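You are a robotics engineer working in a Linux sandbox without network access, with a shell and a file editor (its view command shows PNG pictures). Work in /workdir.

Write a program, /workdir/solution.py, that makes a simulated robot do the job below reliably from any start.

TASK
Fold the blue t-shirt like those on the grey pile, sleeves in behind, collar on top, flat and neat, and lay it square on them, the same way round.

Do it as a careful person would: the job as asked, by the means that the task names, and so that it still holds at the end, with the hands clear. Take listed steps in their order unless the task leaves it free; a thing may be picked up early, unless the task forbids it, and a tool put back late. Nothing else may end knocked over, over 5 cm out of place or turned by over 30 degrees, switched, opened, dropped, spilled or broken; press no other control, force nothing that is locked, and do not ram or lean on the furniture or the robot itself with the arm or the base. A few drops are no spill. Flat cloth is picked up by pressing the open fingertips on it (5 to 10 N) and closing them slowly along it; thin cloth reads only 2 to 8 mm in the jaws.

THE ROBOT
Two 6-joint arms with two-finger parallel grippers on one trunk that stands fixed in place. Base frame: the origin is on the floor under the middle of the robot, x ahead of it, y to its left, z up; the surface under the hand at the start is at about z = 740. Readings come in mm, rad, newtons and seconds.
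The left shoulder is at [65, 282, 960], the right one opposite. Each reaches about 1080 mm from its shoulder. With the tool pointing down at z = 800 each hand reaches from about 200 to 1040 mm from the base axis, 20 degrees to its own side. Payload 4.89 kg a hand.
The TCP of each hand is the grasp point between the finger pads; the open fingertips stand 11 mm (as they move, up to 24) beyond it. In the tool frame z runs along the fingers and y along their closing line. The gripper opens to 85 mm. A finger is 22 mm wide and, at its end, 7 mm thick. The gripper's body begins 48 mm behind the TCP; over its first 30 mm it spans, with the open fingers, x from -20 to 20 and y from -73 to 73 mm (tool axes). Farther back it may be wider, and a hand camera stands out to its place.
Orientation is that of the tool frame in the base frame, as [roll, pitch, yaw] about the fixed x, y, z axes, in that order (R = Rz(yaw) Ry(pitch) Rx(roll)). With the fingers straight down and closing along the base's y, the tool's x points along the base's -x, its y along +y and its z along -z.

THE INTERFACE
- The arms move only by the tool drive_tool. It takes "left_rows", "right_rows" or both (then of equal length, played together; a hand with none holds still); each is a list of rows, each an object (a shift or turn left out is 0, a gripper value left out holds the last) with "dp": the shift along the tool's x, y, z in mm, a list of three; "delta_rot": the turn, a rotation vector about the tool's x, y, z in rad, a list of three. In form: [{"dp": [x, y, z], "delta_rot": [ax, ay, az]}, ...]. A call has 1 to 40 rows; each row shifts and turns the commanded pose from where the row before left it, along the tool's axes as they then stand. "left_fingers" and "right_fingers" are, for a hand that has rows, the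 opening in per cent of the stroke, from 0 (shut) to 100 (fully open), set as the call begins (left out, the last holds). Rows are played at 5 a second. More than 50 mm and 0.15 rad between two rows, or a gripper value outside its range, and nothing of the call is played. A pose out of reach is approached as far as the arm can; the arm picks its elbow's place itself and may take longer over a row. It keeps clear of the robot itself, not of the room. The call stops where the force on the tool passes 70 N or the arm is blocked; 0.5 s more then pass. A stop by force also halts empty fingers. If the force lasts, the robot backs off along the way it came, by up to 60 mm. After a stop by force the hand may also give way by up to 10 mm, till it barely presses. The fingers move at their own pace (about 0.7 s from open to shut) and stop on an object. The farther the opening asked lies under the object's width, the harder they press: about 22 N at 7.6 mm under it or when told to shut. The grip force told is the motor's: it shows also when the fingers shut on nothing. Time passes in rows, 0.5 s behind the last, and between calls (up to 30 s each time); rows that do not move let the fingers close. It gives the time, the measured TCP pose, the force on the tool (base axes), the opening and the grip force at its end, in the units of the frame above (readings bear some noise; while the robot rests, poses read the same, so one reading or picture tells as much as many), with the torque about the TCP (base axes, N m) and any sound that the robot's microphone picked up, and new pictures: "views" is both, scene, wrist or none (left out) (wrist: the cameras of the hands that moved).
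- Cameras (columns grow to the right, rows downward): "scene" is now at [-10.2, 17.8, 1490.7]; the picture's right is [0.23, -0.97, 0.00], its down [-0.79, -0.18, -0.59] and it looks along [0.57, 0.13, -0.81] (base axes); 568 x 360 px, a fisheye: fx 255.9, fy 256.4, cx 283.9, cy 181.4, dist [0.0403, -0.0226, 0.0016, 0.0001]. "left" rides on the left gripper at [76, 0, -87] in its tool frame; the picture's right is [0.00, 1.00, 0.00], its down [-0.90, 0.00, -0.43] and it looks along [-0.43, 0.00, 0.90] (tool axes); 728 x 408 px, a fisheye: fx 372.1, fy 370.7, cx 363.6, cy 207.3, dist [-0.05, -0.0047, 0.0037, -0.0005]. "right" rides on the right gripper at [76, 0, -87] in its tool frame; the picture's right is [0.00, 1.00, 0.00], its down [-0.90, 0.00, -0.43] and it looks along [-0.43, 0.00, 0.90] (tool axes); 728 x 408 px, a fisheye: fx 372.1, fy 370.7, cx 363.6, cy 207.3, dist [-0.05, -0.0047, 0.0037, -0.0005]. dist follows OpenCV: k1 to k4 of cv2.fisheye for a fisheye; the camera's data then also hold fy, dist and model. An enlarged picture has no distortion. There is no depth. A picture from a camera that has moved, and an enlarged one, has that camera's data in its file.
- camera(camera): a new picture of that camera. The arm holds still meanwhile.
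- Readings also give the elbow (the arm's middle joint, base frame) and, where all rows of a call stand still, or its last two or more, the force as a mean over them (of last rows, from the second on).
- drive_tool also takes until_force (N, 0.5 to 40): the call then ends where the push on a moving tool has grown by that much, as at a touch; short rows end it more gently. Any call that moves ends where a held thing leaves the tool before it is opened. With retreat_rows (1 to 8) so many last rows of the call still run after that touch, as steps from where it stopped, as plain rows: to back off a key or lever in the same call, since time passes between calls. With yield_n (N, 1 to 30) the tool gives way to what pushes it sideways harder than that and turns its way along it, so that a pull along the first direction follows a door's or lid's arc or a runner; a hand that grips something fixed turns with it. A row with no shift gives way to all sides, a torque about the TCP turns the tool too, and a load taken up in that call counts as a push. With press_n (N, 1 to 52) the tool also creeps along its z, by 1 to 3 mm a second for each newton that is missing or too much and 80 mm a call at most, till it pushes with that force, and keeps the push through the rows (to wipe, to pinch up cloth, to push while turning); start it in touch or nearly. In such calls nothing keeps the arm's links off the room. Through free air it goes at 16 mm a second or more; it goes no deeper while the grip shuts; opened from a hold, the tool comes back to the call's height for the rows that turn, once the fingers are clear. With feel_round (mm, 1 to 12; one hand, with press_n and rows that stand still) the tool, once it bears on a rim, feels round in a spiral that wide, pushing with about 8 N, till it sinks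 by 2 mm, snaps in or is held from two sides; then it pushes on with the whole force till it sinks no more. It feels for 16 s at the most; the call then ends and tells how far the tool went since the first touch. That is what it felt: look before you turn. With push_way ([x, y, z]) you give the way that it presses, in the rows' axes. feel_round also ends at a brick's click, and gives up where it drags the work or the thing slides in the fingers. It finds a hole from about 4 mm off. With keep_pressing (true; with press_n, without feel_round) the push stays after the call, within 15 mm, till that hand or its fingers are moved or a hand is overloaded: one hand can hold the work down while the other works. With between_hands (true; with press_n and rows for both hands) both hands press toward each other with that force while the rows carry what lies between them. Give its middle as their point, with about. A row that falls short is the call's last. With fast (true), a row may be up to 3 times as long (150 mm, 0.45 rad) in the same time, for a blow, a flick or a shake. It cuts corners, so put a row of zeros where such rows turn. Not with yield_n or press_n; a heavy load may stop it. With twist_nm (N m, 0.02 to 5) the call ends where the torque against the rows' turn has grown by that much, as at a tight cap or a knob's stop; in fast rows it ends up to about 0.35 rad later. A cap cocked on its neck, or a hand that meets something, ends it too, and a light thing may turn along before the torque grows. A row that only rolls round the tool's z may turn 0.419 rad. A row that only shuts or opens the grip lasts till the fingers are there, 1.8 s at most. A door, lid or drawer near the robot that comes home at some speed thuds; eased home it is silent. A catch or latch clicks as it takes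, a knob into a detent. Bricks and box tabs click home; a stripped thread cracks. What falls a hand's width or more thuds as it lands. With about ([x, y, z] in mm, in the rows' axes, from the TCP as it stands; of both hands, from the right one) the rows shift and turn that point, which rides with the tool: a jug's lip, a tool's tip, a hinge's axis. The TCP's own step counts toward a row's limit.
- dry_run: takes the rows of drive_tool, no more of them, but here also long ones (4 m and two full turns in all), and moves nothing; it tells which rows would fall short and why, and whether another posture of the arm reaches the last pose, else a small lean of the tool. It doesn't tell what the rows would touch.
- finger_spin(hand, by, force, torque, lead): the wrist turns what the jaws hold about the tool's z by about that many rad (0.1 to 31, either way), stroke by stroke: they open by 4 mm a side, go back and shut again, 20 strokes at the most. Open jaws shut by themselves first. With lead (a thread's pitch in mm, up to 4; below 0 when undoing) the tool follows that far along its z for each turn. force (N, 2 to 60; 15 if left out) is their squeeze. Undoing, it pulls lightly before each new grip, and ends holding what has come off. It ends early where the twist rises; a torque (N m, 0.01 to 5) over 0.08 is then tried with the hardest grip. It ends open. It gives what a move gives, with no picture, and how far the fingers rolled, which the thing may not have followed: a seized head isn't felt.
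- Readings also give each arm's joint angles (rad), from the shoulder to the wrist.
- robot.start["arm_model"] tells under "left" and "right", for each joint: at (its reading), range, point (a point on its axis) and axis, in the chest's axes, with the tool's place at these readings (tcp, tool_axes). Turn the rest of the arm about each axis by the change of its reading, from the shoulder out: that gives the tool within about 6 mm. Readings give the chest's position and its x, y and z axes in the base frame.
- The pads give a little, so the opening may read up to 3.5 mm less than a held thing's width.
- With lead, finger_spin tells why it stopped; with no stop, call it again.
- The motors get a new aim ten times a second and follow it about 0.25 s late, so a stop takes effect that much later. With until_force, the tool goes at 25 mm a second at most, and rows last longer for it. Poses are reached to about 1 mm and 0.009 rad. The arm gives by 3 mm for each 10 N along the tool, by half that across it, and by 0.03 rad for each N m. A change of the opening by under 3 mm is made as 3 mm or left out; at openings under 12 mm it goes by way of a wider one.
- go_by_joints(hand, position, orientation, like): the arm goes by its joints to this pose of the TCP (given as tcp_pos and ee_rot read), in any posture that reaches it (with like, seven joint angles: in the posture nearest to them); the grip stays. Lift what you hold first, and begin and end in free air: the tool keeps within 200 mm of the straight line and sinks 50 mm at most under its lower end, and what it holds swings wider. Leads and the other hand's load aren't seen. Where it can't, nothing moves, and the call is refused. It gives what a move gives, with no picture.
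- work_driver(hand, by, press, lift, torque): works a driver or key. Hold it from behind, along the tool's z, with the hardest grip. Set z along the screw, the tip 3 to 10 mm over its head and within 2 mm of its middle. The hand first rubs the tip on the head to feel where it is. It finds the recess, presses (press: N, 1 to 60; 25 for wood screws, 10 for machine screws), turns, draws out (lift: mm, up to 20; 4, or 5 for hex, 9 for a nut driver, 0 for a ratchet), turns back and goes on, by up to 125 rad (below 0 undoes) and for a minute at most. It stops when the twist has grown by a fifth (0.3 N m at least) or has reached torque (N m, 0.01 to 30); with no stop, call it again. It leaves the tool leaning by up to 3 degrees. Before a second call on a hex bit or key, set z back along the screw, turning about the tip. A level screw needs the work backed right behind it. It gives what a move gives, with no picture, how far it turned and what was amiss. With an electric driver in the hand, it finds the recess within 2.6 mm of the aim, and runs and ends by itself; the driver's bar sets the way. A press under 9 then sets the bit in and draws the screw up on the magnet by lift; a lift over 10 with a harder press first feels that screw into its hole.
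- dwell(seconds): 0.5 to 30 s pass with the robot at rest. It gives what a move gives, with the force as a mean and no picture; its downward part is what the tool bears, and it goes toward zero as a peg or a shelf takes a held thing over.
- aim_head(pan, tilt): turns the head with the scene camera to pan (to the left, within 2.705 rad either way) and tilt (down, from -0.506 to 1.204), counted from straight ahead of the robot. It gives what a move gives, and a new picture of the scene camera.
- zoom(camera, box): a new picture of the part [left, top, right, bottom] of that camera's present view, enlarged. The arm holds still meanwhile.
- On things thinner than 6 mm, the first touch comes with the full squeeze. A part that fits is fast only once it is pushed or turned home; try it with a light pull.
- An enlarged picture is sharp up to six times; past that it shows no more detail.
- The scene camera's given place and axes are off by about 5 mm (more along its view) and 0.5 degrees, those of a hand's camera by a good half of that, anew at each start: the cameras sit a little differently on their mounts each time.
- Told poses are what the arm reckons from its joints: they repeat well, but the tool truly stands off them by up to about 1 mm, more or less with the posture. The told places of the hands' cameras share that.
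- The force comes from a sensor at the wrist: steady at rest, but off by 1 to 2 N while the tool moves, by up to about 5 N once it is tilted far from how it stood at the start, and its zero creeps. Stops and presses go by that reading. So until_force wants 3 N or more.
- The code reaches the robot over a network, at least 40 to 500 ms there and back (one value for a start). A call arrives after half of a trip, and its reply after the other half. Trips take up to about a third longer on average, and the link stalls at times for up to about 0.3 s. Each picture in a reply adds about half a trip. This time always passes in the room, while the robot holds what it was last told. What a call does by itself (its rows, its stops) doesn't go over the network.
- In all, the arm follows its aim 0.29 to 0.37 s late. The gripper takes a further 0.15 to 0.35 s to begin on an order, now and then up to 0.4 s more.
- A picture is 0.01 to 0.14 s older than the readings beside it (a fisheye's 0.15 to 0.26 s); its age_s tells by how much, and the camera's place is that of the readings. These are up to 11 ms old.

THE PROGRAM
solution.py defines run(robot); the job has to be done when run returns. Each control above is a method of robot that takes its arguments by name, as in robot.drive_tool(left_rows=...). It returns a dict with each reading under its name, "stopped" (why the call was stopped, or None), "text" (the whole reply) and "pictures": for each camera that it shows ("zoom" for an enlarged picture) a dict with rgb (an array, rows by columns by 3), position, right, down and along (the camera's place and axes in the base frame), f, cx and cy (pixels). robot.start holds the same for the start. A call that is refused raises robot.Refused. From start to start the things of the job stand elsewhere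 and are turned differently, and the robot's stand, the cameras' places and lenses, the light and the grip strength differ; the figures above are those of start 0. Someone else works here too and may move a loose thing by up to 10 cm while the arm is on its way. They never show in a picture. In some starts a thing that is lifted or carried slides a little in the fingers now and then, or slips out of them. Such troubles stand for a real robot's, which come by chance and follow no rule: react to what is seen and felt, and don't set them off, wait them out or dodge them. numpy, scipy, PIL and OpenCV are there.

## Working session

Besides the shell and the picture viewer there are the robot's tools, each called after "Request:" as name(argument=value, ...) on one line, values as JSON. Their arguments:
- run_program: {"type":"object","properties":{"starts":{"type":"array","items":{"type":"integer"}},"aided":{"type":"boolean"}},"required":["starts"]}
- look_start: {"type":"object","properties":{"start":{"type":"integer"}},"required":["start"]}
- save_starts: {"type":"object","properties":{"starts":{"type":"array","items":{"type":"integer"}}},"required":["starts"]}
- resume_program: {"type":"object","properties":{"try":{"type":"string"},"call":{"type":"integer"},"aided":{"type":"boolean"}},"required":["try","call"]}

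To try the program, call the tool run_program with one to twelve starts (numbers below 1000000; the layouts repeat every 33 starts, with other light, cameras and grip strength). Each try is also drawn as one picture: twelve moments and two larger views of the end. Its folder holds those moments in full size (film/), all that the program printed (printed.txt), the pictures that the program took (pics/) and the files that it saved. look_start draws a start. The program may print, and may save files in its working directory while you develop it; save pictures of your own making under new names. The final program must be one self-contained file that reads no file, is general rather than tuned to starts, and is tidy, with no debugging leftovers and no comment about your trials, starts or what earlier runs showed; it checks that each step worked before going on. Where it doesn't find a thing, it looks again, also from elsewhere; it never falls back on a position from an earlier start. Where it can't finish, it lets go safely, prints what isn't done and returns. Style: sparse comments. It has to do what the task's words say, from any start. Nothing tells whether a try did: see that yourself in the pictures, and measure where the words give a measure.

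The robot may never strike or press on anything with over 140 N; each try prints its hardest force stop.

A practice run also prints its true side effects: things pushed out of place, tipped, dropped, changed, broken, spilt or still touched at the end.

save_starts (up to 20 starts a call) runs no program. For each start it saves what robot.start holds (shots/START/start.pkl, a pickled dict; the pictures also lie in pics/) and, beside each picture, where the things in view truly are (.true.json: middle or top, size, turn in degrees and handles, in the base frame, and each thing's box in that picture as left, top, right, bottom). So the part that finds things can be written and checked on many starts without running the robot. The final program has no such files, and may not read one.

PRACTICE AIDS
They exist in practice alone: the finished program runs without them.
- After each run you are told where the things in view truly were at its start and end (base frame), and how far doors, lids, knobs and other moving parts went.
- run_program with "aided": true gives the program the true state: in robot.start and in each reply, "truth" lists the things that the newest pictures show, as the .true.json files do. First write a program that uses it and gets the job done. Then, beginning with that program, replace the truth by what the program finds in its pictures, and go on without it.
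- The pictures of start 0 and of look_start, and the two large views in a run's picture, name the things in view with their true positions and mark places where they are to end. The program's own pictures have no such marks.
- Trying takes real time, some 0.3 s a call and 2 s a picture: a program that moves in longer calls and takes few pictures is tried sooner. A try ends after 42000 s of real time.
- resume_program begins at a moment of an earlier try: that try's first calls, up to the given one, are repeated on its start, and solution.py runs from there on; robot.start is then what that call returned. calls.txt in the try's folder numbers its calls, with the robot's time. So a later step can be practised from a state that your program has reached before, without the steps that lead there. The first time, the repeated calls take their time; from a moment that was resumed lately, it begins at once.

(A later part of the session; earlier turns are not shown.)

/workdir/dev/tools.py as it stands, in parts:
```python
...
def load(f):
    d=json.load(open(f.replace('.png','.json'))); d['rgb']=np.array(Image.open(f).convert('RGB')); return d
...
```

```bash
cd /workdir/dev; cat body.py vis.py prim.py dbg.py
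```

```text
def pose(p, yaw, lean=0.0, toward=0.0):
    """A hand's pose as x, y, z, yaw and the lean vector, which blend linearly along a path."""
    return np.array([p[0], p[1], p[2], yaw, *(lean * way(toward))], float)


def frame(v):
    return tool(v[3], np.hypot(v[4], v[5]), heading(v[4:]))


def tip_length(opening):
    """How far the fingertips stand beyond the TCP."""
    return 57.0 * np.cos(np.arcsin(opening / 114.0 - 0.1045)) - 32.7


class Body:
    def __init__(self, robot):
        self.robot = robot
        self.state = robot.start
        self.arms = {h: Arm(h, robot.start) for h in HANDS}
        self.now = {h: self.measured(h, 0.0) for h in HANDS}

    def read(self, hand, name):
        return np.array(self.state[f"{hand}_{name}"], float)

    def measured(self, hand, near_yaw):
        R = Rotation.from_euler("xyz", self.read(hand, "ee_rot")).as_matrix()
        lean, toward = np.arccos(np.clip(-R[2, 2], -1, 1)), heading(R[:, 2])
        rest = R @ tool(0.0, lean, toward).T
        yaw = Rotation.from_matrix(rest).as_rotvec() @ -R[:, 2]
        return pose(self.read(hand, "tcp_pos"), near_yaw + wrap(yaw - near_yaw), lean, toward)

    def reaches(self, hand, v, spare=12.0):
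        return self.arms[hand].reaches(v[:3], frame(v), spare)

    def rows(self, hand, path):
        p = self.read(hand, "tcp_pos")
        R = Rotation.from_euler("xyz", self.read(hand, "ee_rot")).as_matrix()
        rows = []
        for v in path:
            R1 = frame(v)
            rows.append({"dp": (R.T @ (v[:3] - p)).tolist(), "delta_rot": turn_between(R, R1).tolist()})
            p, R = v[:3], R1
        return rows

    def play(self, paths, **options):
        """Runs one pose a row; returns whether all rows were played."""
        count = len(next(iter(paths.values())))
        for first in range(0, count, 40):
            rows = {h + "_rows": self.rows(h, path[first:first + 40]) for h, path in paths.items()}
            fast = any(np.linalg.norm(r["dp"]) > 49 or np.linalg.norm(r["delta_rot"]) > 0.148
                       for each in rows.values() for r in each)
            extra = dict(options, fast=True) if fast else dict(options)
            if first + 40 < count:
                extra.pop("views", None)
            self.state = self.robot.drive_tool(**rows, **extra)
            for h, path in paths.items():
                aim = path[min(first + 40, count) - 1]
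                seen = self.measured(h, aim[3])
                self.now[h] = aim.copy() if np.linalg.norm(seen[:3] - aim[:3]) < 3 else seen
            if self.state["stopped"]:
                return False
        return True

    def move(self, *legs, speed=450.0, **options):
        """Each leg maps hands to poses and may set its own speed (mm/s) or number of rows."""
        hands = [h for h in HANDS if any(h in leg for leg in legs)]
        last = {h: self.now[h] for h in hands}
        paths = {h: [] for h in hands}
        for leg in legs:
            step = leg.get("speed", speed) / 5
            goal = {h: np.asarray(leg.get(h, last[h]), float) for h in hands}
            count = leg.get("rows", 1)
            for h in hands:
                d = goal[h] - last[h]
                swing = (abs(d[3]) + np.hypot(d[4], d[5])) / np.clip(step / 300, 0.13, 0.4)
                count = max(count, int(np.ceil(max(np.linalg.norm(d[:3]) / step, swing))))
            for h in hands:
                paths[h] += [last[h] + (goal[h] - last[h]) * (i + 1) / count for i in range(count)]
            last = goal
        return self.play(paths, **options)


def project(picture, points):
    """Pixel coordinates of base-frame points, and which of them the picture shows."""
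    d = np.asarray(points, np.float32) - np.asarray(picture["position"], np.float32)
    x, y, z = (d @ np.asarray(picture[k], np.float32) for k in ("right", "down", "along"))
    if picture.get("model") == "fisheye":
        r = np.maximum(np.hypot(x, y), 1e-6)
        t = np.arctan2(r, z)
        k1, k2, k3, k4 = (float(k) for k in picture["dist"])
        t2 = t * t
        scale = t * (1 + t2 * (k1 + t2 * (k2 + t2 * (k3 + t2 * k4)))) / r
        ahead = t < 1.0
    else:
        scale = 1 / np.maximum(z, 1.0)
        ahead = z > 1
    u = float(picture["cx"]) + float(picture["f"]) * x * scale
    v = float(picture["cy"]) + float(picture.get("fy", picture["f"])) * y * scale
    rows, columns = picture["rgb"].shape[:2]
    return u, v, ahead & (u > 1) & (v > 1) & (u < columns - 2) & (v < rows - 2)


class Plan:
    """A picture seen from straight above on the plane of height z; rows run along x, columns along y."""

    def __init__(self, picture, low, high, z, cell=2.0):
        self.low, self.cell = np.array(low, float), cell
        xs, ys = (np.arange(low[i], high[i], cell, dtype=np.float32) for i in (0, 1))
        self.xy = np.stack(np.meshgrid(xs, ys, indexing="ij"), -1)
        u, v, self.seen = project(picture, np.dstack([self.xy, np.full(self.xy.shape[:2], z, np.float32)]))
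        self.rgb = cv2.remap(picture["rgb"], u, v, cv2.INTER_LINEAR)
        self.rgb[~self.seen] = 0

    def tint(self, blur=1.0):
        """Yellowness against the table top: about -0.2 on the grey shirts and -0.5 on the blue one."""
        logs = np.log(cv2.GaussianBlur(self.rgb.astype(np.float32), (0, 0), blur) + 4)
        yellow = (logs[..., 0] + logs[..., 1]) / 2 - logs[..., 2]
        lit = self.seen & (logs[..., 1] > np.percentile(logs[..., 1][self.seen], 85) - 0.35)
        counts, edges = np.histogram(yellow[lit], 120, (-0.3, 0.9))
        peak = edges[np.argmax(ndimage.gaussian_filter1d(counts.astype(float), 1.5))] + 0.005
        return np.where(self.seen, yellow - peak, 0)

    def index(self, xy):
        return (np.asarray(xy) - self.low) / self.cell


def first_rim(coords, profile, seed, direction):
    """Where the table's wooden rim first shows on a tint profile, going out from the seed."""
    order = np.flatnonzero(direction * (coords - seed) > 0)[::direction]
    rise = profile[order] - ndimage.median_filter(profile[order], 25, origin=12, mode="nearest")
    hits = np.flatnonzero((rise > 0.04) & (profile[order] > 0.04))
    return float(coords[order[hits[0]]]) + 12 * direction if len(hits) else None


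def table_edges(plan, seed):
    tint = plan.tint()
    xs, ys = plan.xy[:, 0, 0], plan.xy[0, :, 1]
    band = np.percentile(tint[:, np.abs(ys - seed[1]) < 400], 70, axis=1)
    return first_rim(xs, band, seed[0], -1), first_rim(xs, band, seed[0], 1)


class Hands:
    def __init__(self, robot):
        self.robot = robot
        self.body = Body(robot)
        self.z = 740.0

    def parked(self, hand):
        return pose([430, 470 * SIDE[hand], 1150], 0.0)

    def fit(self, hand, p, yaw, least=0.0, spare=15.0):
        """The pose at p with the least lean about the closing line that is in reach."""
        for lean in np.arange(least, 1.11, 0.1):
            v = pose(p, yaw, lean, yaw)
            if self.body.reaches(hand, v, spare):
                return v
        return None

    def touching(self, hand, xy, yaw, above=0.0, opening=42.0, least=0.0):
        """The pose that has the fingertips that far above the table at xy."""
        for lean in np.arange(least, 1.11, 0.1):
            v = pose(at(xy, self.z + above + 11 * np.sin(lean)), yaw, lean, yaw)
            v[:3] -= tip_length(opening) * frame(v)[:, 2]
            if self.body.reaches(hand, v, 15) and self.body.reaches(hand, v + [0, 0, 100, 0, 0, 0], 5):
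                return v
        return None

    def facing(self, hand, xy, line):
        """The yaw nearest to the arm's own that closes the fingers along the heading line."""
        own = self.body.arms[hand].bearing(xy)
        return own + wrap(2 * (line + np.pi / 2 - own)) / 2

    def pinch(self, spots, opening=42.0, force=7.0, above=5.0):
        b = self.body
        low = {}
        for h, (xy, line) in spots.items():
            yaw, own = self.facing(h, xy, line), b.arms[h].bearing(xy)
            for t in np.arange(0, 1.01, 0.1):
                low[h] = self.touching(h, xy, yaw + t * (own - yaw), above, opening)
                if low[h] is not None:
                    break
        lift = lambda d: {h: v + [0, 0, d, 0, 0, 0] for h, v in low.items()}
        b.move(lift(120), dict(lift(25), speed=400), dict(low, speed=130), speed=600,
               **{h + "_fingers": opening / 0.85 for h in low})
        b.move(dict(low, rows=3), press_n=force)
        b.move(dict({h: b.now[h] for h in low}, rows=4), press_n=force, **{h + "_fingers": 0 for h in low})
        return {h: float(b.read(h, "gripper_width")) for h in low}

    def let_go(self, hands, opening=50):
        b = self.body
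        here = {h: b.now[h] for h in hands}
        b.move(dict(here, rows=2), dict({h: v + [0, 0, 40, 0, 0, 0] for h, v in here.items()}, speed=150),
               {h: v + [0, 0, 140, 0, 0, 0] for h, v in here.items()}, {h: self.parked(h) for h in HANDS},
               speed=600, **{h + "_fingers": opening for h in hands})

    def zoom(self, low, high):
        picture = self.scene
        corners = np.array([[x, y, self.z] for x in np.linspace(low[0], high[0], 3) for y in np.linspace(low[1], high[1], 3)])
        u, v, _ = project(picture, corners)
        box = [max(0, u.min()), max(0, v.min()), min(567, u.max()), min(359, v.max())]
        return self.robot.zoom(camera="scene", box=[int(c) for c in box])["pictures"]["zoom"]


import time as _time, pickle as _pickle, glob as _glob
np.set_printoptions(precision=2, suppress=True, linewidth=200)


class Spy:
    def __init__(self, robot):
        self._r = robot; self.start = robot.start; self.Refused = robot.Refused; self.n = 0; self.t0 = _time.time(); self.truth = robot.start.get('truth')
    def __getattr__(self, name):
        f = getattr(self._r, name)
        def g(**kw):
            t = _time.time(); r = f(**kw); self.n += 1
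            if r.get('truth'): self.truth = r['truth']
            opt = {k: (len(v) if k.endswith('rows') else v) for k, v in kw.items()}
            s = f"#{self.n} {name} {opt} real {_time.time()-t:.0f}/{_time.time()-self.t0:.0f} clock {r.get('clock')}"
            for h in HANDS:
                if h + '_rows' in kw and h + '_tcp_pos' in r:
                    s += f"\n    {h} {r[h+'_tcp_pos']} F {r[h+'_force']} w {r[h+'_gripper_width']} g {r[h+'_finger_force']}"
            for line in r['text'].split('\n'):
                if ':' not in line[:45] or 'stopped' in line or 'reach' in line or 'sound' in line or 'heard' in line:
                    if name == 'drive_tool': s += '\n    ! ' + line[:300]
            for th in r.get('truth') or []:
                if 'own_corners' in th and name == 'drive_tool':
                    s += f"\n    T {[[int(x) for x in c] for c in th['own_corners']]} neck {[int(x) for x in th['neck']]} open {th['lies_open']} top {th['top_z']}"
            print(s, flush=True)
            return r
        return g
    def shirt(self):
        return [t for t in self.truth if 'blue' in t['name']][0]


def layout_of(start):
    import json
    tab = json.load(open('/workdir/dev/layouts.json'))
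    p = np.array(start['left_tcp_pos'] + start['right_tcp_pos'])
    return int(np.argmin([np.linalg.norm(p - np.array(v)) for v in tab]))
```

```bash
cd /workdir/dev; cat e3.py; cat fake.py; cat plans.py; cat tools.py; cat mont.py
```

```text
def run(robot):
    robot = Spy(robot); H = Hands(robot); b = H.body; s = layout_of(robot.start)
    t = robot.shirt()
    b.move({h: H.parked(h) for h in HANDS}, speed=600)
    b.state = robot.aim_head(pan=0.05, tilt=0.87); H.scene = b.state['pictures']['scene']
    xe, xf = table_edges(Plan(H.scene, (100, -1000), (1350, 1100), 740, 4.), t['centre'])
    pile = [q for q in robot.truth if 'folded' in q['name']][0]
    yc = max(40, pile['centre'][1] + 150 + 340)
    print('table', xe, xf, yc)
    look = lambda: H.zoom((xe + 60, yc - 400), (xf, yc + 400))
    look()
    key = lambda i: np.array(robot.shirt()['own_corners'][i][:2])
    mid = lambda: np.array(robot.shirt()['centre'][:2])
    p = key(0); d = unit(mid() - p)
    H.pinch({'left': (p + 15 * d, heading(d) + np.pi / 2)})
    A = b.arms['left']
    def hi(h, p, yaw=None):
        return H.fit(h, np.array(p, float), b.arms[h].bearing(p) if yaw is None else yaw)
    end = np.array([xe + 330, yc + 330])
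    b.move({'left': b.now['left'] + [0, 0, 80, 0, 0, 0], 'speed': 250}, {'left': hi('left', [xe + 250, yc - 280, 1460])}, {'rows': 2},
           {'left': H.touching('left', end - [0, 80], 0.0, 60), 'speed': 450}, {'left': H.touching('left', end, 0.0, 10), 'speed': 300}, speed=600)
    H.let_go(['left'])
    look(); robot.camera(camera='scene')

    def both(pa, pb, width, mode, lines, inset=22, length=640):
        if pa[1] < pb[1]: pa, pb = pb, pa
        c = mid(); spots = {}
        for h, p in (('left', pa), ('right', pb)):
            d = unit(c - p); spots[h] = (p + inset * d, heading(d) + np.pi / 2 if lines is None else lines)
        print('pinch', spots, H.pinch(spots))
        def pair(x, z, w, least=0.0):
            while True:
                o = {h: H.fit(h, np.array([x, yc + SIDE[h] * w / 2, z]), 0.0, least) for h in HANDS}
                if all(v is not None for v in o.values()): return o
                x -= 10
        x0 = max(xe + 30, 330) if mode == 'away' else xe + 200
        b.move(dict({h: b.now[h] + [0, 0, 80, 0, 0, 0] for h in HANDS}, speed=250), pair(x0, 740 + length + 20, width, 0.3), speed=550)
        b.move(dict(pair(x0, 740 + length + 20, width + 200, 0.3), speed=50), until_force=4, views='scene')
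        w = abs(b.now['left'][1] - b.now['right'][1]) - 8
        print('width', w)
        def low(x, above, least=0.0):
            while True:
                o = {h: H.touching(h, [x, yc + SIDE[h] * w / 2], 0.0, above, 5, least) for h in HANDS}
                if all(v is not None for v in o.values()): return o
                x -= 10
        if mode == 'away':
            xend = xe + 655
            b.move(dict(pair(x0, 740 + length + 20, w, 0.3), rows=1), dict(low(xend - 110, 70, 0.3), speed=400), dict(low(xend, 6, 0.3), speed=250))
        else:
            xt = min(xe + 600, 860)
            b.move(dict(pair(xe + 200, 1420, w, 0.6), rows=3), dict(pair(xt, 1390, w, 0.8), rows=3), dict(pair(xt - 110, 1190, w, 0.6), rows=2),
                   dict(pair(xe + 260, 900, w, 0.2), rows=3), dict(low(xe + 40, 6), rows=4))
        H.let_go(HANDS)
        look(); robot.camera(camera='scene')
    if s in (0, 7, 10, 17, 20, 8):
        lines = {0: None, 7: 0.0, 10: 0.0, 17: np.pi / 2, 20: None, 8: np.pi / 2}[s]
        both(key(0), key(1), 300, 'toward' if s in (8, 20) else 'away', None)
        both(key(0), key(1), 340, 'toward' if s in (8, 20) else 'away', lines)
    else:
        both(key(0), key(2), 560, 'away', None, length=480)
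        both(key(2), key(3), 480, 'away', None) if s in (6, 12, 19) else both(key(0), key(3), 400, 'away', None)
        both(key(0), key(1), 330, 'away', None)
"""Kinematic stand-in for the robot: catches coding errors and unreachable rows before a real try."""
import sys,copy; sys.path.insert(0,'/workdir'); sys.path.insert(0,'/workdir/dev')
import solution as S
from tools import *
from scipy.spatial.transform import Rotation as Ro
class Fake:
    class Refused(Exception): pass
    def __init__(s,n):
        s.start=start(n); th=json.load(open(f'/workdir/shots/{n}/pics/000_scene.true.json'))['things']; s.start['truth']=th
        s.st=copy.copy(s.start); s.arms={h:S.Arm(h,s.start) for h in S.HANDS}; s.st['text']=''
    def drive_tool(s,**kw):
        s.st=copy.copy(s.st)
        for h in S.HANDS:
            rows=kw.get(h+'_rows')
            if not rows: continue
            assert len(rows)<=40
            p=np.array(s.st[h+'_tcp_pos']); R=Ro.from_euler('xyz',s.st[h+'_ee_rot']).as_matrix()
            for i,r in enumerate(rows[:1] if 'until_force' in kw else rows):
                k=3 if kw.get('fast') else 1
                assert np.linalg.norm(r['dp'])<=50*k and np.linalg.norm(r['delta_rot'])<=.15*k,r
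                p=p+R@r['dp']; R=R@Ro.from_rotvec(r['delta_rot']).as_matrix()
                if not s.arms[h].reaches(p,R,0): print('   UNREACHABLE',h,i,p,s.arms[h].solve(p,R))
            s.st[h+'_tcp_pos']=p.round(1).tolist(); s.st[h+'_ee_rot']=Ro.from_matrix(R).as_euler('xyz').tolist()
            if h+'_fingers' in kw: s.st[h+'_gripper_width']=max(4,kw[h+'_fingers']*.85)
        s.st['clock']=round(s.st['clock']+.9+.2*len(kw.get('left_rows') or kw.get('right_rows')),1)
        return s.st
    def aim_head(s,**kw): return s.st
    def camera(s,**kw): return s.st
    def zoom(s,**kw): return dict(s.st,pictures={'zoom':s.start['pictures'][kw['camera']]})
if __name__=='__main__':
    for n in sys.argv[1:]: print('START',n); S.run(Fake(int(n)))
import sys; sys.path.insert(0,'/workdir/dev')
from lib import *; from tools import *
def plans(run,starts,out,cols,cell=3.0,low=(180,-450),high=(1100,600),skip=1,kind='zoom'):
    ims=[];lab=[]
    for s in starts:
        fs=sorted(glob.glob(f'/workdir/runs/{run}_start{s}/pics/*_{kind}.png'))[skip:]
        for k in range(cols):
            if k<len(fs): ims.append(show(Plan(load(fs[k]),low,high,742,cell).rgb)); lab.append(f'{s}/{fs[k][-12:-9]}')
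            else: ims.append(np.zeros((10,10,3),np.uint8)); lab.append('')
    return ims,lab
if __name__=='__main__':
    ims,lab=plans(sys.argv[1],sys.argv[2].split(','),None,int(sys.argv[3]))
    grid(ims,'/workdir/pics/a.png',int(sys.argv[4]),lab)
import json,pickle,glob,os,re,numpy as np,cv2
from PIL import Image,ImageDraw
np.set_printoptions(precision=2,suppress=True,linewidth=200)
def load(f):
    d=json.load(open(f.replace('.png','.json'))); d['rgb']=np.array(Image.open(f).convert('RGB')); return d
def start(s): return pickle.load(open(f'/workdir/shots/{s}/start.pkl','rb'))
def show(rgb): return np.ascontiguousarray(rgb[::-1,::-1])
def grid(ims,out,cols=4,labels=None):
    w=max(i.shape[1] for i in ims); H=max(i.shape[0] for i in ims); rows=(len(ims)+cols-1)//cols
    o=Image.new('RGB',(w*min(cols,len(ims)),H*rows))
    for k,i in enumerate(ims):
        im=Image.fromarray(i if i.ndim==3 else np.dstack([i]*3))
        if labels: ImageDraw.Draw(im).text((3,3),str(labels[k]),fill=(255,0,0),font_size=14)
        o.paste(im,(w*(k%cols),H*(k//cols)))
    o.save(out)
import sys
from PIL import Image, ImageDraw
def mont(files,out,cols=4,h=None,label=True):
    ims=[Image.open(f).convert('RGB') for f in files]
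    if h: ims=[i.resize((int(i.size[0]*h/i.size[1]),h),Image.LANCZOS) for i in ims]
    w=max(i.size[0] for i in ims); H=max(i.size[1] for i in ims); rows=(len(ims)+cols-1)//cols
    o=Image.new('RGB',(w*min(cols,len(ims)),H*rows))
    for k,(i,f) in enumerate(zip(ims,files)):
        if label: ImageDraw.Draw(i).text((3,3),f.replace('runs/','').replace('/pics','').replace('/workdir/','').replace('.png',''),fill=(255,255,0))
        o.paste(i,(w*(k%cols),H*(k//cols)))
    o.save(out)
if __name__=='__main__':
    mont(sys.argv[4:],sys.argv[1],int(sys.argv[2]),int(sys.argv[3]))
```

```bash
cd /workdir; ls runs; ls runs/006_start6 runs/006_start6/pics runs/006_start6/film; python3 dev/plans.py 006 6,12,19,14,18,11 5 5; ls pics
```

```text
002_start1
004_start0
005_start0
005_start12
005_start19
005_start8
006_start0
006_start10
006_start11
006_start12
006_start14
006_start17
006_start18
006_start19
006_start20
006_start6
006_start7
006_start8
runs/006_start6:
calls.txt
film
film.png
pics
printed.txt
solution.py

runs/006_start6/film:
00_0s.png
01_4s.png
02_10s.png
03_18s.png
04_25s.png
05_33s.png
06_39s.png
07_40s.png
08_45s.png
09_61s.png
10_61s.png
11_64s.png

runs/006_start6/pics:
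000_left.json
000_left.png
000_right.json
000_right.png
000_scene.json
000_scene.png
002_scene.json
002_scene.png
003_zoom.json
003_zoom.png
011_zoom.json
011_zoom.png
012_scene.json
012_scene.png
018_scene.json
018_scene.png
022_zoom.json
022_zoom.png
023_scene.json
023_scene.png
029_scene.json
029_scene.png
033_zoom.json
033_zoom.png
034_scene.json
034_scene.png
a.png
b.png
f340.png
f560.png
m0.png
m1.png
m2.png
```

View /workdir/start0/pics/000_scene.png

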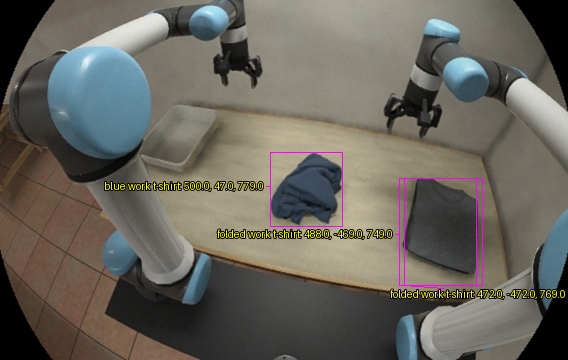

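View /workdir/pics/a.png

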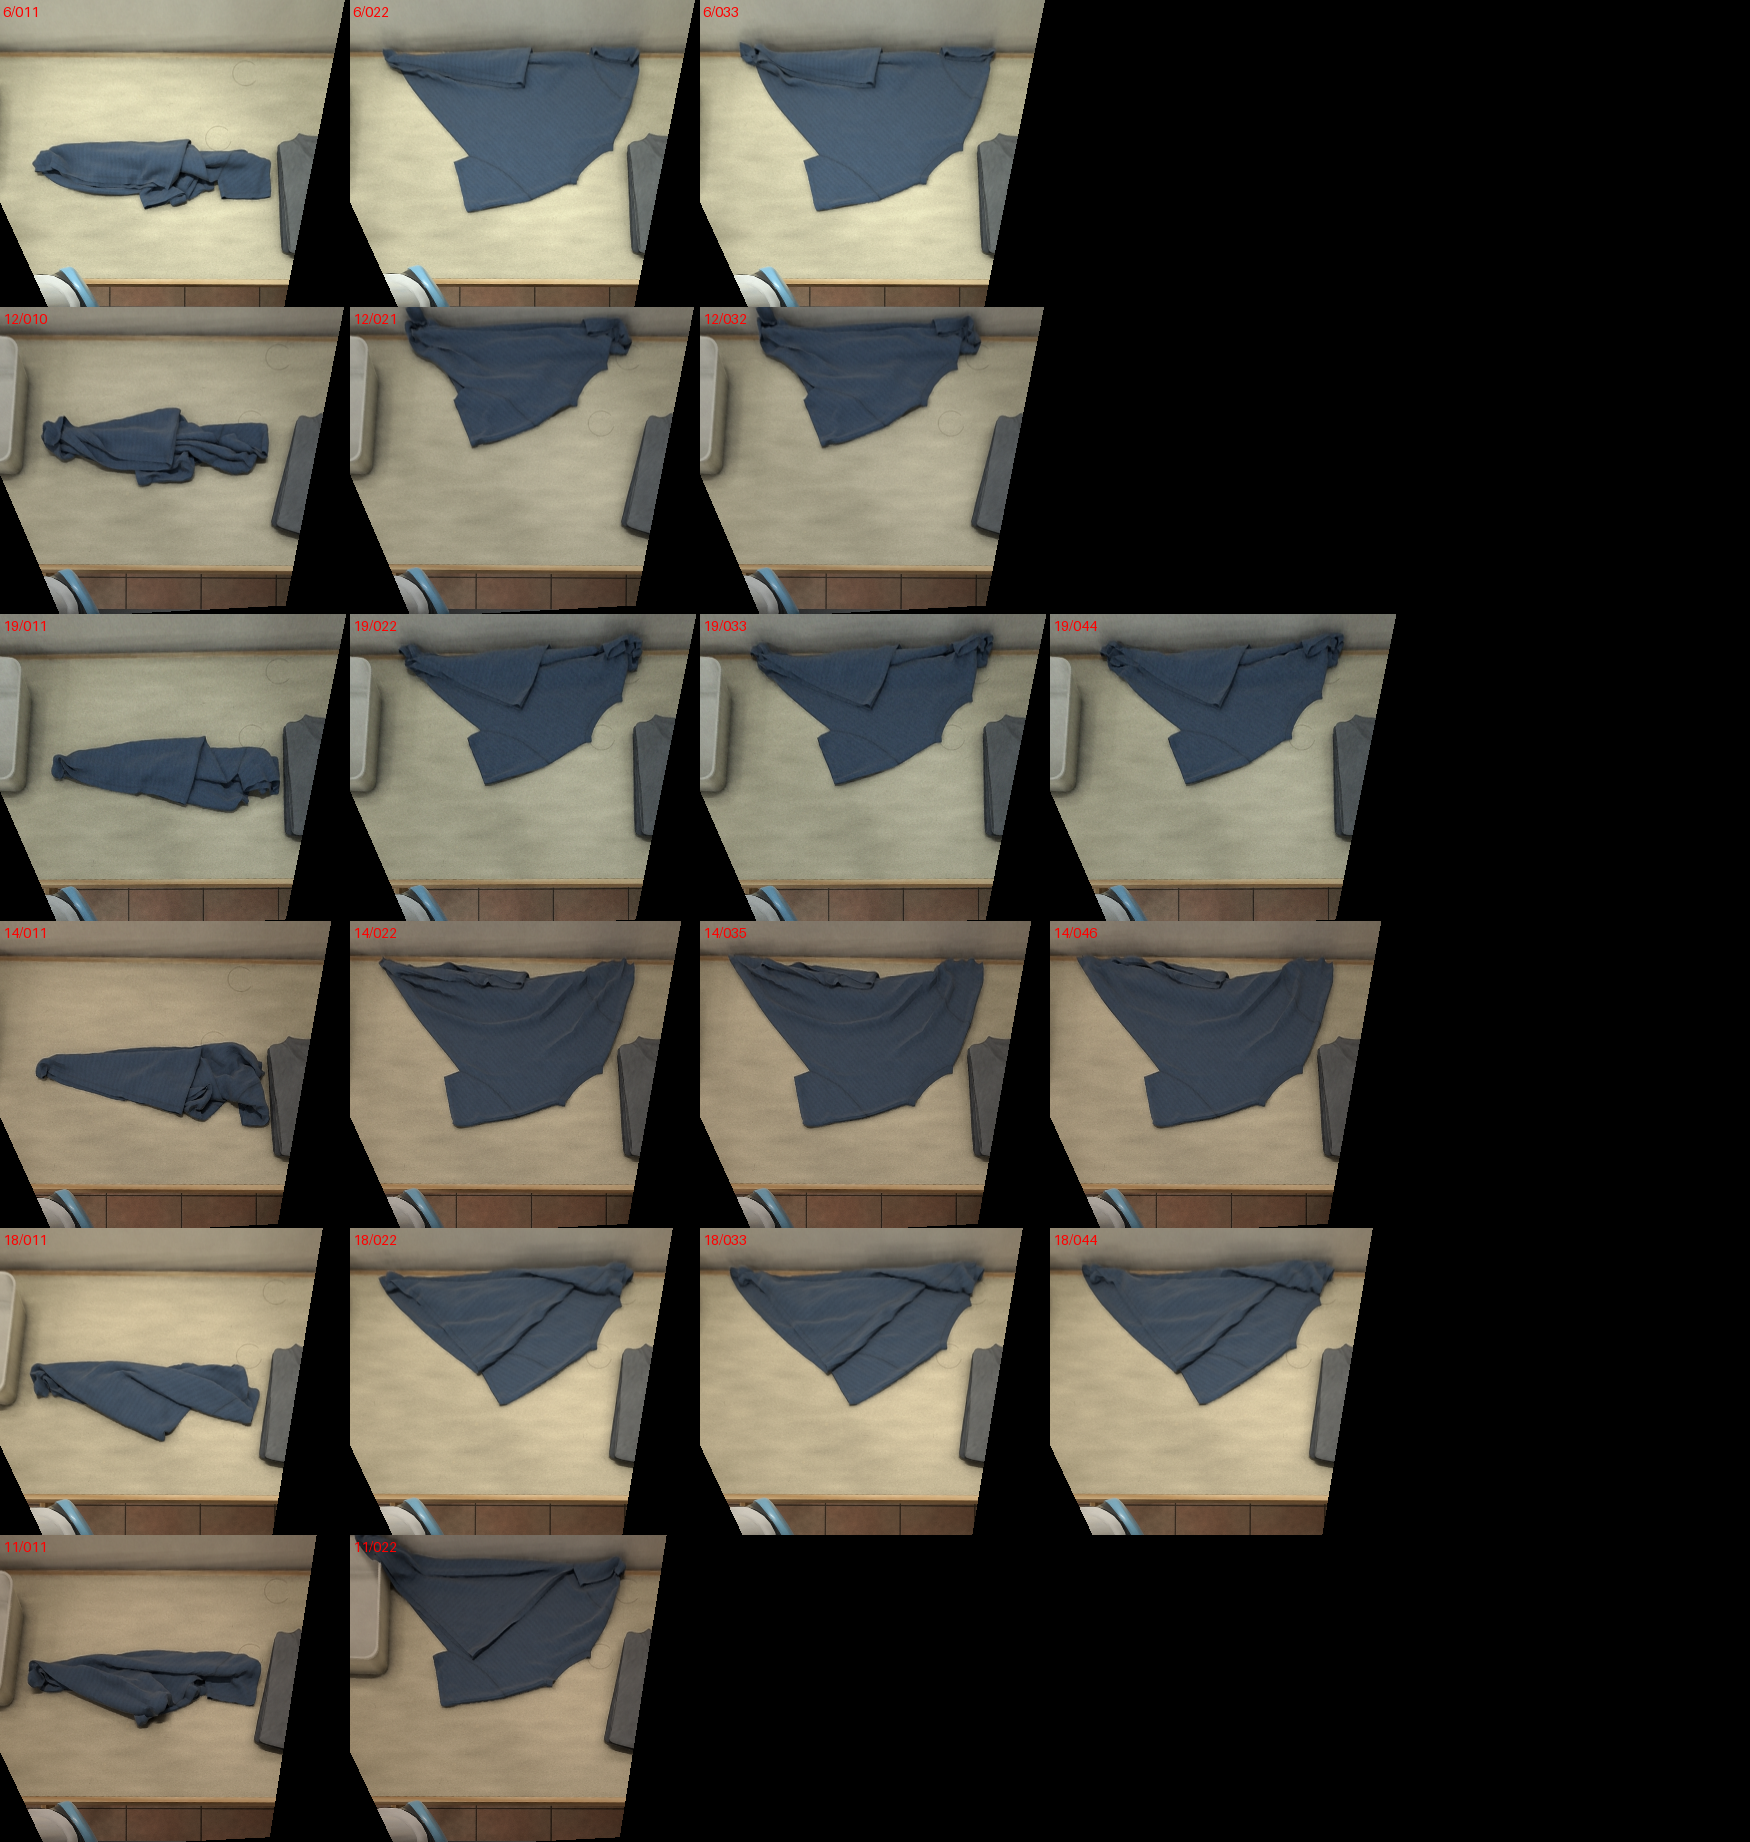

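```bash
cd /workdir; cat runs/006_start6/printed.txt | cut -c1-260 | grep -v "joints allow" | head -120; cat runs/006_start6/calls.txt | head -50
```

```text
#1 drive_tool {'left_rows': 4, 'right_rows': 4, 'fast': True} real 2/2 clock 2.4
    left [430.4, 470.1, 1149.9] F [-0.1, -0.7, 0.1] w 85.1 g 0.1
    right [430.9, -470.1, 1149.4] F [0.0, 0.6, -0.4] w 85.1 g 0.1
    T [[434, 231, 742], [495, 175, 742], [487, 82, 741], [509, 282, 741]] neck [633, 77, 742] open 0.14 top 852.0
#2 aim_head {'pan': 0.05, 'tilt': 0.87} real 1/3 clock 3.6
table 256.0 940.0 114.0
#3 zoom {'camera': 'scene', 'box': [144, 130, 377, 259]} real 1/4 clock None
#4 drive_tool {'left_rows': 7, 'left_fingers': 49.411764705882355, 'fast': True} real 17/21 clock 6.1
    left [444.8, 220.6, 767.2] F [0.1, 0.0, 2.7] w 42.5 g 0.5
    T [[433, 227, 741], [495, 175, 742], [487, 82, 741], [509, 282, 741]] neck [633, 77, 742] open 0.14 top 852.0
#5 drive_tool {'left_rows': 3, 'press_n': 7.0} real 37/58 clock 7.4
    left [444.8, 220.7, 766.2] F [-0.9, 0.0, 5.4] w 42.5 g 0.4
    T [[433, 227, 741], [495, 175, 742], [487, 82, 741], [509, 282, 741]] neck [633, 77, 742] open 0.14 top 852.0
#6 drive_tool {'left_rows': 4, 'press_n': 7.0, 'left_fingers': 0} real 68/126 clock 9.6
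    left [445.0, 221.1, 768.1] F [1.5, 0.9, 7.1] w 4.4 g 43.3
    T [[437, 228, 744], [495, 174, 742], [487, 82, 741], [507, 282, 741]] neck [634, 77, 742] open 0.14 top 852.0
#7 drive_tool {'left_rows': 23, 'fast': True} real 152/277 clock 15.1
    left [586.7, 443.1, 772.6] F [-0.1, -3.4, 8.3] w 4.4 g 42.6
    T [[577, 443, 748], [527, 100, 761], [532, -209, 743], [482, 65, 748]] neck [579, -53, 742] open 0.27 top 802.0
#8 drive_tool {'left_rows': 8, 'right_rows': 8, 'left_fingers': 50, 'fast': True} real 58/335 clock 17.6
    left [431.8, 468.2, 1148.3] F [-0.2, -0.6, -0.5] w 42.5 g 0.1
    right [429.6, -469.4, 1149.8] F [0.1, -0.1, -0.4] w 85.1 g 0.0
    T [[575, 486, 745], [527, 100, 761], [532, -210, 742], [482, 66, 748]] neck [579, -53, 742] open 0.29 top 802.0
#9 zoom {'camera': 'scene', 'box': [144, 130, 377, 259]} real 1/336 clock None
#10 camera {'camera': 'scene'} real 1/337 clock None
#11 drive_tool {'left_rows': 7, 'right_rows': 7, 'left_fingers': 49.411764705882355, 'right_fingers': 49.411764705882355, 'fast': True} real 33/370 clock 21.0
    left [573.8, 463.7, 768.2] F [-0.5, -0.4, 4.7] w 42.5 g 0.2
    right [534.1, -187.5, 766.9] F [0.0, 0.7, 0.6] w 42.5 g 0.1
    T [[564, 491, 748], [527, 100, 761], [530, -211, 743], [482, 66, 748]] neck [579, -53, 742] open 0.29 top 801.0
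#12 drive_tool {'left_rows': 3, 'right_rows': 3, 'press_n': 7.0} real 28/398 clock 22.4
    left [575.7, 463.6, 767.7] F [0.2, -0.6, 6.4] w 42.9 g 1.1
    right [535.7, -188.2, 764.7] F [-0.9, 0.8, 7.2] w 42.5 g 0.7
    T [[564, 491, 749], [527, 100, 761], [531, -212, 742], [482, 66, 748]] neck [579, -53, 742] open 0.29 top 801.0
#13 drive_tool {'left_rows': 4, 'right_rows': 4, 'press_n': 7.0, 'left_fingers': 0, 'right_fingers': 0} real 58/456 clock 25.2
    left [576.1, 464.9, 769.7] F [1.6, -0.3, 8.3] w 3.0 g 42.8
    right [535.3, -188.7, 766.6] F [-1.5, 0.0, 8.7] w 4.8 g 5.9
    T [[567, 486, 747], [527, 100, 761], [533, -204, 752], [482, 66, 748]] neck [579, -53, 741] open 0.28 top 801.0
pinch {'left': (array([575.29, 464.  ]), 0.013332543294145571), 'right': (array([ 535.25, -188.24]), 2.9931597443396982)} {'left': 3.0, 'right': 4.8}
#14 drive_tool {'left_rows': 8, 'right_rows': 8, 'fast': True} real 60/516 clock 28.4
    left [332.6, 395.9, 1238.8] F [0.5, -1.5, 0.1] w 3.0 g 42.9
    right [331.8, -165.5, 1236.6] F [0.3, 0.7, -0.5] w 4.4 g 5.4
    T [[355, 407, 1224], [265, 80, 993], [321, -166, 1218], [377, 205, 741]] neck [326, -110, 862] open 0.19 top 1243.0
#15 drive_tool {'left_rows': 11, 'right_rows': 11, 'until_force': 4, 'views': 'scene'} real 67/583 clock 33.1
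    left [329.6, 493.8, 1240.1] F [0.9, -4.0, 0.7] w 3.0 g 42.5
    right [329.7, -264.4, 1240.6] F [0.3, 3.4, -1.0] w 4.8 g 6.3
    T [[354, 505, 1225], [311, 93, 1123], [319, -265, 1222], [349, 230, 749]] neck [343, -113, 895] open 0.15 top 1244.0
width 752.0
#16 drive_tool {'left_rows': 12, 'right_rows': 12, 'fast': True} real 51/634 clock 36.4
    left [903.2, 487.1, 771.6] F [0.5, -2.6, 1.6] w 3.0 g 42.4
    right [903.9, -260.4, 774.2] F [-0.5, 2.9, 0.7] w 4.8 g 6.2
    T [[929, 498, 756], [826, 84, 758], [893, -261, 755], [462, 228, 746]] neck [607, -118, 742] open 0.66 top 775.0
#17 drive_tool {'left_rows': 10, 'right_rows': 10, 'left_fingers': 50, 'right_fingers': 50, 'fast': True} real 26/660 clock 39.3
    left [428.0, 472.1, 1148.5] F [0.6, 0.0, 0.0] w 42.9 g 0.0
    right [428.6, -470.3, 1147.4] F [0.2, 0.7, -0.2] w 42.9 g 0.1
    T [[934, 495, 746], [828, 83, 759], [903, -256, 772], [463, 228, 746]] neck [607, -117, 742] open 0.67 top 772.0
#18 zoom {'camera': 'scene', 'box': [144, 130, 377, 259]} real 1/661 clock None
#19 camera {'camera': 'scene'} real 1/661 clock None
#20 drive_tool {'left_rows': 8, 'right_rows': 8, 'left_fingers': 49.411764705882355, 'right_fingers': 49.411764705882355, 'fast': True} real 1/662 clock 41.7
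    left [482.5, 225.9, 888.7] F [0.4, -0.4, 0.2] w 42.9 g 0.1
    right [881.1, -244.6, 885.9] F [0.5, 0.1, 0.5] w 42.9 g 0.0
    ! stopped in row 7 (right hand): the force on the tool passed its limit at 354 N (the readings are from after the stop); the commanded pose is now the measured one
    T [[934, 495, 746], [828, 83, 759], [903, -256, 772], [463, 228, 746]] neck [607, -117, 742] open 0.67 top 772.0
#21 drive_tool {'left_rows': 3, 'right_rows': 3, 'press_n': 7.0} real 1/663 clock 42.8
    left [481.8, 223.8, 855.9] F [-2.0, -0.1, 1.4] w 42.9 g 0.2
    right [883.6, -241.5, 862.4] F [0.0, 0.8, 3.5] w 42.9 g 0.0
    ! stopped in row 3 (right hand): the force on the tool passed its limit at 70 N (the readings are from after the stop); the commanded pose is now the measured one
    T [[934, 495, 746], [828, 83, 759], [903, -256, 772], [463, 228, 746]] neck [607, -117, 742] open 0.67 top 772.0
#22 drive_tool {'left_rows': 4, 'right_rows': 4, 'press_n': 7.0, 'left_fingers': 0, 'right_fingers': 0} real 2/665 clock 45.0
    left [482.9, 225.4, 846.0] F [-0.4, -0.2, 0.1] w 0.0 g 29.6
    right [883.4, -241.4, 850.1] F [0.3, 0.6, 0.3] w 0.0 g 30.5
    T [[934, 495, 746], [828, 83, 759], [903, -256, 772], [463, 228, 746]] neck [607, -117, 742] open 0.67 top 772.0
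pinch {'left': (array([483.34, 219.62]), 1.1801892830972096), 'right': (array([ 896.04, -235.13]), 3.4633432079864352)} {'left': 0.0, 'right': 0.0}
#23 drive_tool {'left_rows': 9, 'right_rows': 9, 'fast': True} real 2/667 clock 47.6
    left [329.2, 352.7, 1398.6] F [0.9, -0.5, 1.3] w 0.0 g 29.9
    right [330.8, -123.7, 1399.6] F [0.1, 0.7, -0.2] w 0.0 g 30.5
    T [[934, 495, 746], [828, 83, 759], [903, -256, 772], [463, 228, 746]] neck [607, -117, 742] open 0.67 top 772.0
#24 drive_tool {'left_rows': 10, 'right_rows': 10, 'until_force': 4, 'views': 'scene'} real 5/672 clock 53.3
    left [329.2, 453.4, 1401.1] F [0.7, -0.9, 1.4] w 0.0 g 29.9
    right [330.3, -226.2, 1400.7] F [0.3, 1.0, -0.5] w 0.0 g 30.4
    T [[934, 495, 746], [828, 83, 759], [903, -256, 772], [463, 228, 746]] neck [607, -117, 742] open 0.67 top 772.0
width 672.0
#25 drive_tool {'left_rows': 14, 'right_rows': 14, 'fast': True} real 10/682 clock 56.9
    left [901.1, 450.7, 770.1] F [-0.7, -1.6, 6.2] w 0.0 g 30.1
    right [902.6, -223.2, 770.5] F [0.0, 0.3, 0.0] w 0.0 g 30.3
    T [[948, 495, 748], [828, 83, 759], [916, -257, 774], [467, 230, 747]] neck [607, -117, 742] open 0.67 top 774.0
#26 drive_tool {'left_rows': 10, 'right_rows': 10, 'left_fingers': 50, 'right_fingers': 50, 'fast': True} real 21/702 clock 60.6
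    left [429.5, 468.1, 1147.0] F [-0.1, -0.2, -0.3] w 43.3 g 0.1
    right [429.1, -470.1, 1148.2] F [-0.1, 0.5, 0.4] w 42.5 g 0.1
    T [[948, 476, 747], [828, 82, 759], [936, -278, 755], [467, 230, 746]] neck [607, -117, 742] open 0.67 top 776.0
#27 zoom {'camera': 'scene', 'box': [144, 130, 377, 259]} real 1/703 clock None
#28 camera {'camera': 'scene'} real 1/704 clock None
#29 drive_tool {'left_rows': 10, 'right_rows': 10, 'left_fingers': 49.411764705882355, 'right_fingers': 49.411764705882355, 'fast': True} real 1/705 clock 63.3
    left [890.1, 451.6, 911.3] F [-1.3, -1.0, 1.4] w 43.3 g 0.1
    right [769.3, 40.3, 914.2] F [-1.7, 0.0, 1.2] w 42.5 g 0.0
    ! stopped in row 8 (left hand): the force on the tool passed its limit at 143 N (the readings are from after the stop); the commanded pose is now the measured one
    T [[948, 476, 747], [828, 82, 759], [936, -278, 755], [467, 230, 746]] neck [607, -117, 742] open 0.67 top 776.0
Traceback (most recent call last):
  File "solution.py", line 391, in run
    both(key(0), key(1), 330, 'away', None)
    ~~~~^^^^^^^^^^^^^^^^^^^^^^^^^^^^^^^^^^^
  File "solution.py", line 359, in both
    print('pinch', spots, H.pinch(spots))
                          ~~~~~~~^^^^^^^
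  File "solution.py", line 274, in pinch
    b.move(dict(low, rows=3), press_n=force)
    ~~~~~~^^^^^^^^^^^^^^^^^^^^^^^^^^^^^^^^^^
  File "solution.py", line 169, in move
    return self.play(paths, **options)
           ~~~~~~~~~^^^^^^^^^^^^^^^^^^
  File "solution.py", line 144, in play
    self.state = self.robot.drive_tool(**rows, **extra)
                 ~~~~~~~~~~~~~~~~~~~~~^^^^^^^^^^^^^^^^^
  File "solution.py", line 303, in g
    t = _time.time(); r = f(**kw); self.n += 1
                          ~^^^^^^
1 2.4 s drive_tool
2 3.6 s aim_head
3 3.8 s zoom
4 6.1 s drive_tool
5 7.4 s drive_tool
6 9.6 s drive_tool
7 15.1 s drive_tool
8 17.6 s drive_tool
9 17.7 s zoom
10 17.9 s camera
11 21.0 s drive_tool
12 22.4 s drive_tool
13 25.2 s drive_tool
14 28.4 s drive_tool
15 33.1 s drive_tool
16 36.4 s drive_tool
17 39.3 s drive_tool
18 39.4 s zoom
19 39.6 s camera
20 41.7 s drive_tool
21 42.8 s drive_tool
22 45.0 s drive_tool
23 47.6 s drive_tool
24 53.3 s drive_tool
25 56.9 s drive_tool
26 60.6 s drive_tool
27 60.7 s zoom
28 60.9 s camera
29 63.3 s drive_tool
```

```bash
cd /workdir; cat > /tmp/g.py <<'E'
import sys; sys.path.insert(0,'/workdir/dev')
from tools import *
XE={200:(0,7,24,32),250:(1,2,6,10,17,20,25),300:(8,11,12,14,18,19,23,26),350:(28,),400:(4,9,16,22,27,29),450:(13,15,21),500:(3,31),550:(5,30)}
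xe={s:k for k,v in XE.items() for s in v}
for s in range(33):
    th={}
    for f in glob.glob(f'shots/{s}/pics/*.true.json'):
        for t in json.load(open(f))['things']: th[t['name']+str(t.get('centre',''))]=t
    if s==0: print(json.dumps(list(th.values()))[:2500])
    print(s,xe[s],[(t['name'][:6],[int(c) for c in t['centre']],t.get('turn',t.get('yaw_deg'))) for t in th.values()])
E
python3 /tmp/g.py; grep -h " T " runs/006_start20/printed.txt | uniq | tail -12
```

```text
[{"name": "blue work t-shirt", "centre": [500.0, 47.0, 779.0], "corners": [[386.0, -38.0, 745.0], [577.0, -55.0, 787.0], [638.0, 87.0, 743.0], [367.0, 143.0, 753.0]], "top_z": 852.0, "own_corners": [[369.0, 63.0, 742.0], [451.0, 56.0, 742.0], [502.0, -23.0, 741.0], [397.0, 149.0, 741.0]], "lies_open": 0.14, "neck": [621.0, 62.0, 742.0], "box": [55, -85, 263, 155]}, {"name": "folded work t-shirt", "centre": [472.0, -472.0, 769.0], "size": [286.0, 372.0, 20.0], "yaw": -101.0, "tilt": 0, "foot_top_z": [760.0, 779.0], "box": [-30, -19, 49, 181]}, {"name": "folded work t-shirt", "centre": [488.0, -469.0, 749.0], "size": [286.0, 372.0, 20.0], "yaw": -104.0, "tilt": 0, "foot_top_z": [736.0, 762.0], "box": [-30, -31, 61, 182]}]
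0 200 [('blue w', [500, 47, 779], None), ('folded', [472, -472, 769], None), ('folded', [488, -469, 749], None)]
1 250 [('blue w', [515, -427, 779], None), ('folded', [514, -903, 769], None), ('folded', [529, -892, 749], None)]
2 250 [('blue w', [486, 25, 779], None), ('folded', [570, -281, 769], None), ('folded', [587, -282, 749], None), ('white ', [685, 690, 775], None)]
3 500 [('blue w', [741, 240, 779], None), ('folded', [763, -230, 769], None), ('folded', [779, -224, 749], None)]
4 400 [('blue w', [672, 48, 779], None), ('folded', [663, -364, 769], None), ('folded', [680, -362, 749], None)]
5 550 [('blue w', [774, -151, 779], None)]
6 250 [('blue w', [529, 138, 779], None), ('folded', [510, -376, 769], None), ('folded', [525, -366, 749], None)]
7 200 [('blue w', [397, 10, 779], None), ('folded', [526, -414, 769], None), ('folded', [541, -406, 749], None)]
8 300 [('blue w', [549, 87, 779], None), ('folded', [515, -427, 769], None), ('folded', [532, -423, 749], None)]
9 400 [('blue w', [654, -30, 779], None), ('folded', [649, -305, 769], None), ('folded', [663, -297, 749], None)]
10 250 [('blue w', [544, -75, 779], None), ('folded', [478, -469, 769], None), ('folded', [494, -468, 749], None)]
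11 300 [('blue w', [561, 49, 779], None), ('folded', [608, -333, 769], None), ('folded', [624, -332, 749], None), ('white ', [735, 640, 775], None)]
12 300 [('blue w', [569, 58, 779], None), ('folded', [556, -387, 769], None), ('folded', [571, -384, 749], None)]
13 450 [('blue w', [672, -4, 779], None), ('folded', [746, -445, 769], None)]
14 300 [('blue w', [488, 159, 779], None), ('folded', [569, -362, 769], None), ('folded', [584, -351, 749], None)]
15 450 [('blue w', [669, 95, 779], None), ('folded', [698, -411, 769], None), ('folded', [715, -406, 749], None)]
16 400 [('blue w', [661, 53, 779], None), ('folded', [659, -391, 769], None), ('folded', [669, -386, 749], None)]
17 250 [('blue w', [483, -50, 779], None), ('folded', [573, -441, 769], None), ('folded', [590, -440, 749], None)]
18 300 [('blue w', [550, 72, 779], None), ('folded', [568, -343, 769], None), ('folded', [584, -345, 749], None), ('white ', [735, 640, 775], None)]
19 300 [('blue w', [562, 45, 779], None), ('folded', [605, -388, 769], None), ('folded', [621, -380, 749], None)]
20 250 [('blue w', [526, -78, 779], None), ('folded', [582, -454, 769], None), ('folded', [596, -439, 749], None)]
21 450 [('blue w', [747, 15, 779], None), ('folded', [751, -502, 769], None), ('folded', [765, -488, 749], None)]
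22 400 [('blue w', [602, 123, 779], None), ('folded', [631, -300, 769], None), ('folded', [649, -294, 749], None)]
23 300 [('blue w', [581, 95, 779], None), ('folded', [594, -332, 769], None), ('folded', [611, -328, 749], None)]
24 200 [('blue w', [382, 90, 779], None), ('folded', [413, -235, 769], None), ('folded', [430, -234, 749], None), ('white ', [635, 740, 775], None)]
25 250 [('blue w', [493, 185, 779], None), ('folded', [571, -209, 769], None), ('folded', [587, -211, 749], None)]
26 300 [('blue w', [595, -16, 779], None), ('folded', [586, -319, 769], None), ('folded', [601, -316, 749], None)]
27 400 [('blue w', [666, -25, 779], None), ('folded', [703, -369, 769], None), ('folded', [717, -362, 749], None)]
28 350 [('blue w', [607, -89, 779], None), ('folded', [640, -497, 769], None), ('folded', [649, -493, 749], None)]
29 400 [('blue w', [671, 56, 779], None), ('folded', [682, -376, 769], None), ('folded', [696, -368, 749], None)]
30 550 [('blue w', [787, 198, 779], None), ('folded', [853, -223, 769], None), ('folded', [869, -222, 749], None)]
31 500 [('blue w', [734, -321, 779], None)]
32 200 [('blue w', [437, 68, 779], None), ('folded', [534, -312, 769], None), ('folded', [547, -300, 749], None), ('white ', [635, 640, 775], None)]
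    T [[567, 352, 742], [562, 20, 744], [523, -280, 746], [527, 67, 746]] neck [626, -224, 743] open 0.32 top 784.0
    T [[553, 350, 742], [561, 19, 743], [522, -280, 744], [526, 67, 746]] neck [625, -224, 744] open 0.31 top 778.0
    T [[496, -142, 920], [457, -149, 960], [454, -191, 1046], [518, -123, 1005]] neck [382, -232, 1059] open 0.09 top 1386.0
    T [[478, -59, 916], [440, -92, 956], [458, -156, 1035], [496, -64, 1005]] neck [410, -238, 1053] open 0.1 top 1385.0
    T [[691, -16, 764], [653, -68, 757], [588, -143, 769], [640, -23, 789]] neck [553, -219, 741] open 0.28 top 821.0
    T [[691, -16, 764], [654, -69, 757], [589, -143, 768], [642, -24, 788]] neck [553, -219, 741] open 0.29 top 819.0
    T [[690, -12, 759], [651, -65, 744], [591, -141, 766], [650, -35, 764]] neck [555, -219, 742] open 0.28 top 802.0
    T [[688, -12, 769], [652, -66, 744], [591, -141, 767], [652, -40, 768]] neck [556, -219, 742] open 0.28 top 802.0
    T [[465, 135, 1411], [461, 202, 945], [458, -86, 776], [472, -34, 1348]] neck [425, -134, 1112] open 0.12 top 1411.0
    T [[470, 292, 1397], [465, 306, 924], [432, -158, 780], [489, -185, 1345]] neck [413, -239, 1112] open 0.1 top 1397.0
    T [[405, 289, 862], [772, 294, 753], [882, -174, 748], [400, -178, 806]] neck [545, -298, 743] open 0.75 top 862.0
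    T [[428, 294, 766], [773, 294, 753], [882, -174, 748], [406, -172, 753]] neck [544, -297, 744] open 0.78 top 786.0
```

```bash
cd /workdir; python3 dev/plans.py 006 0,7,10,17,20,8 3 6
```

```text
(no output)
```

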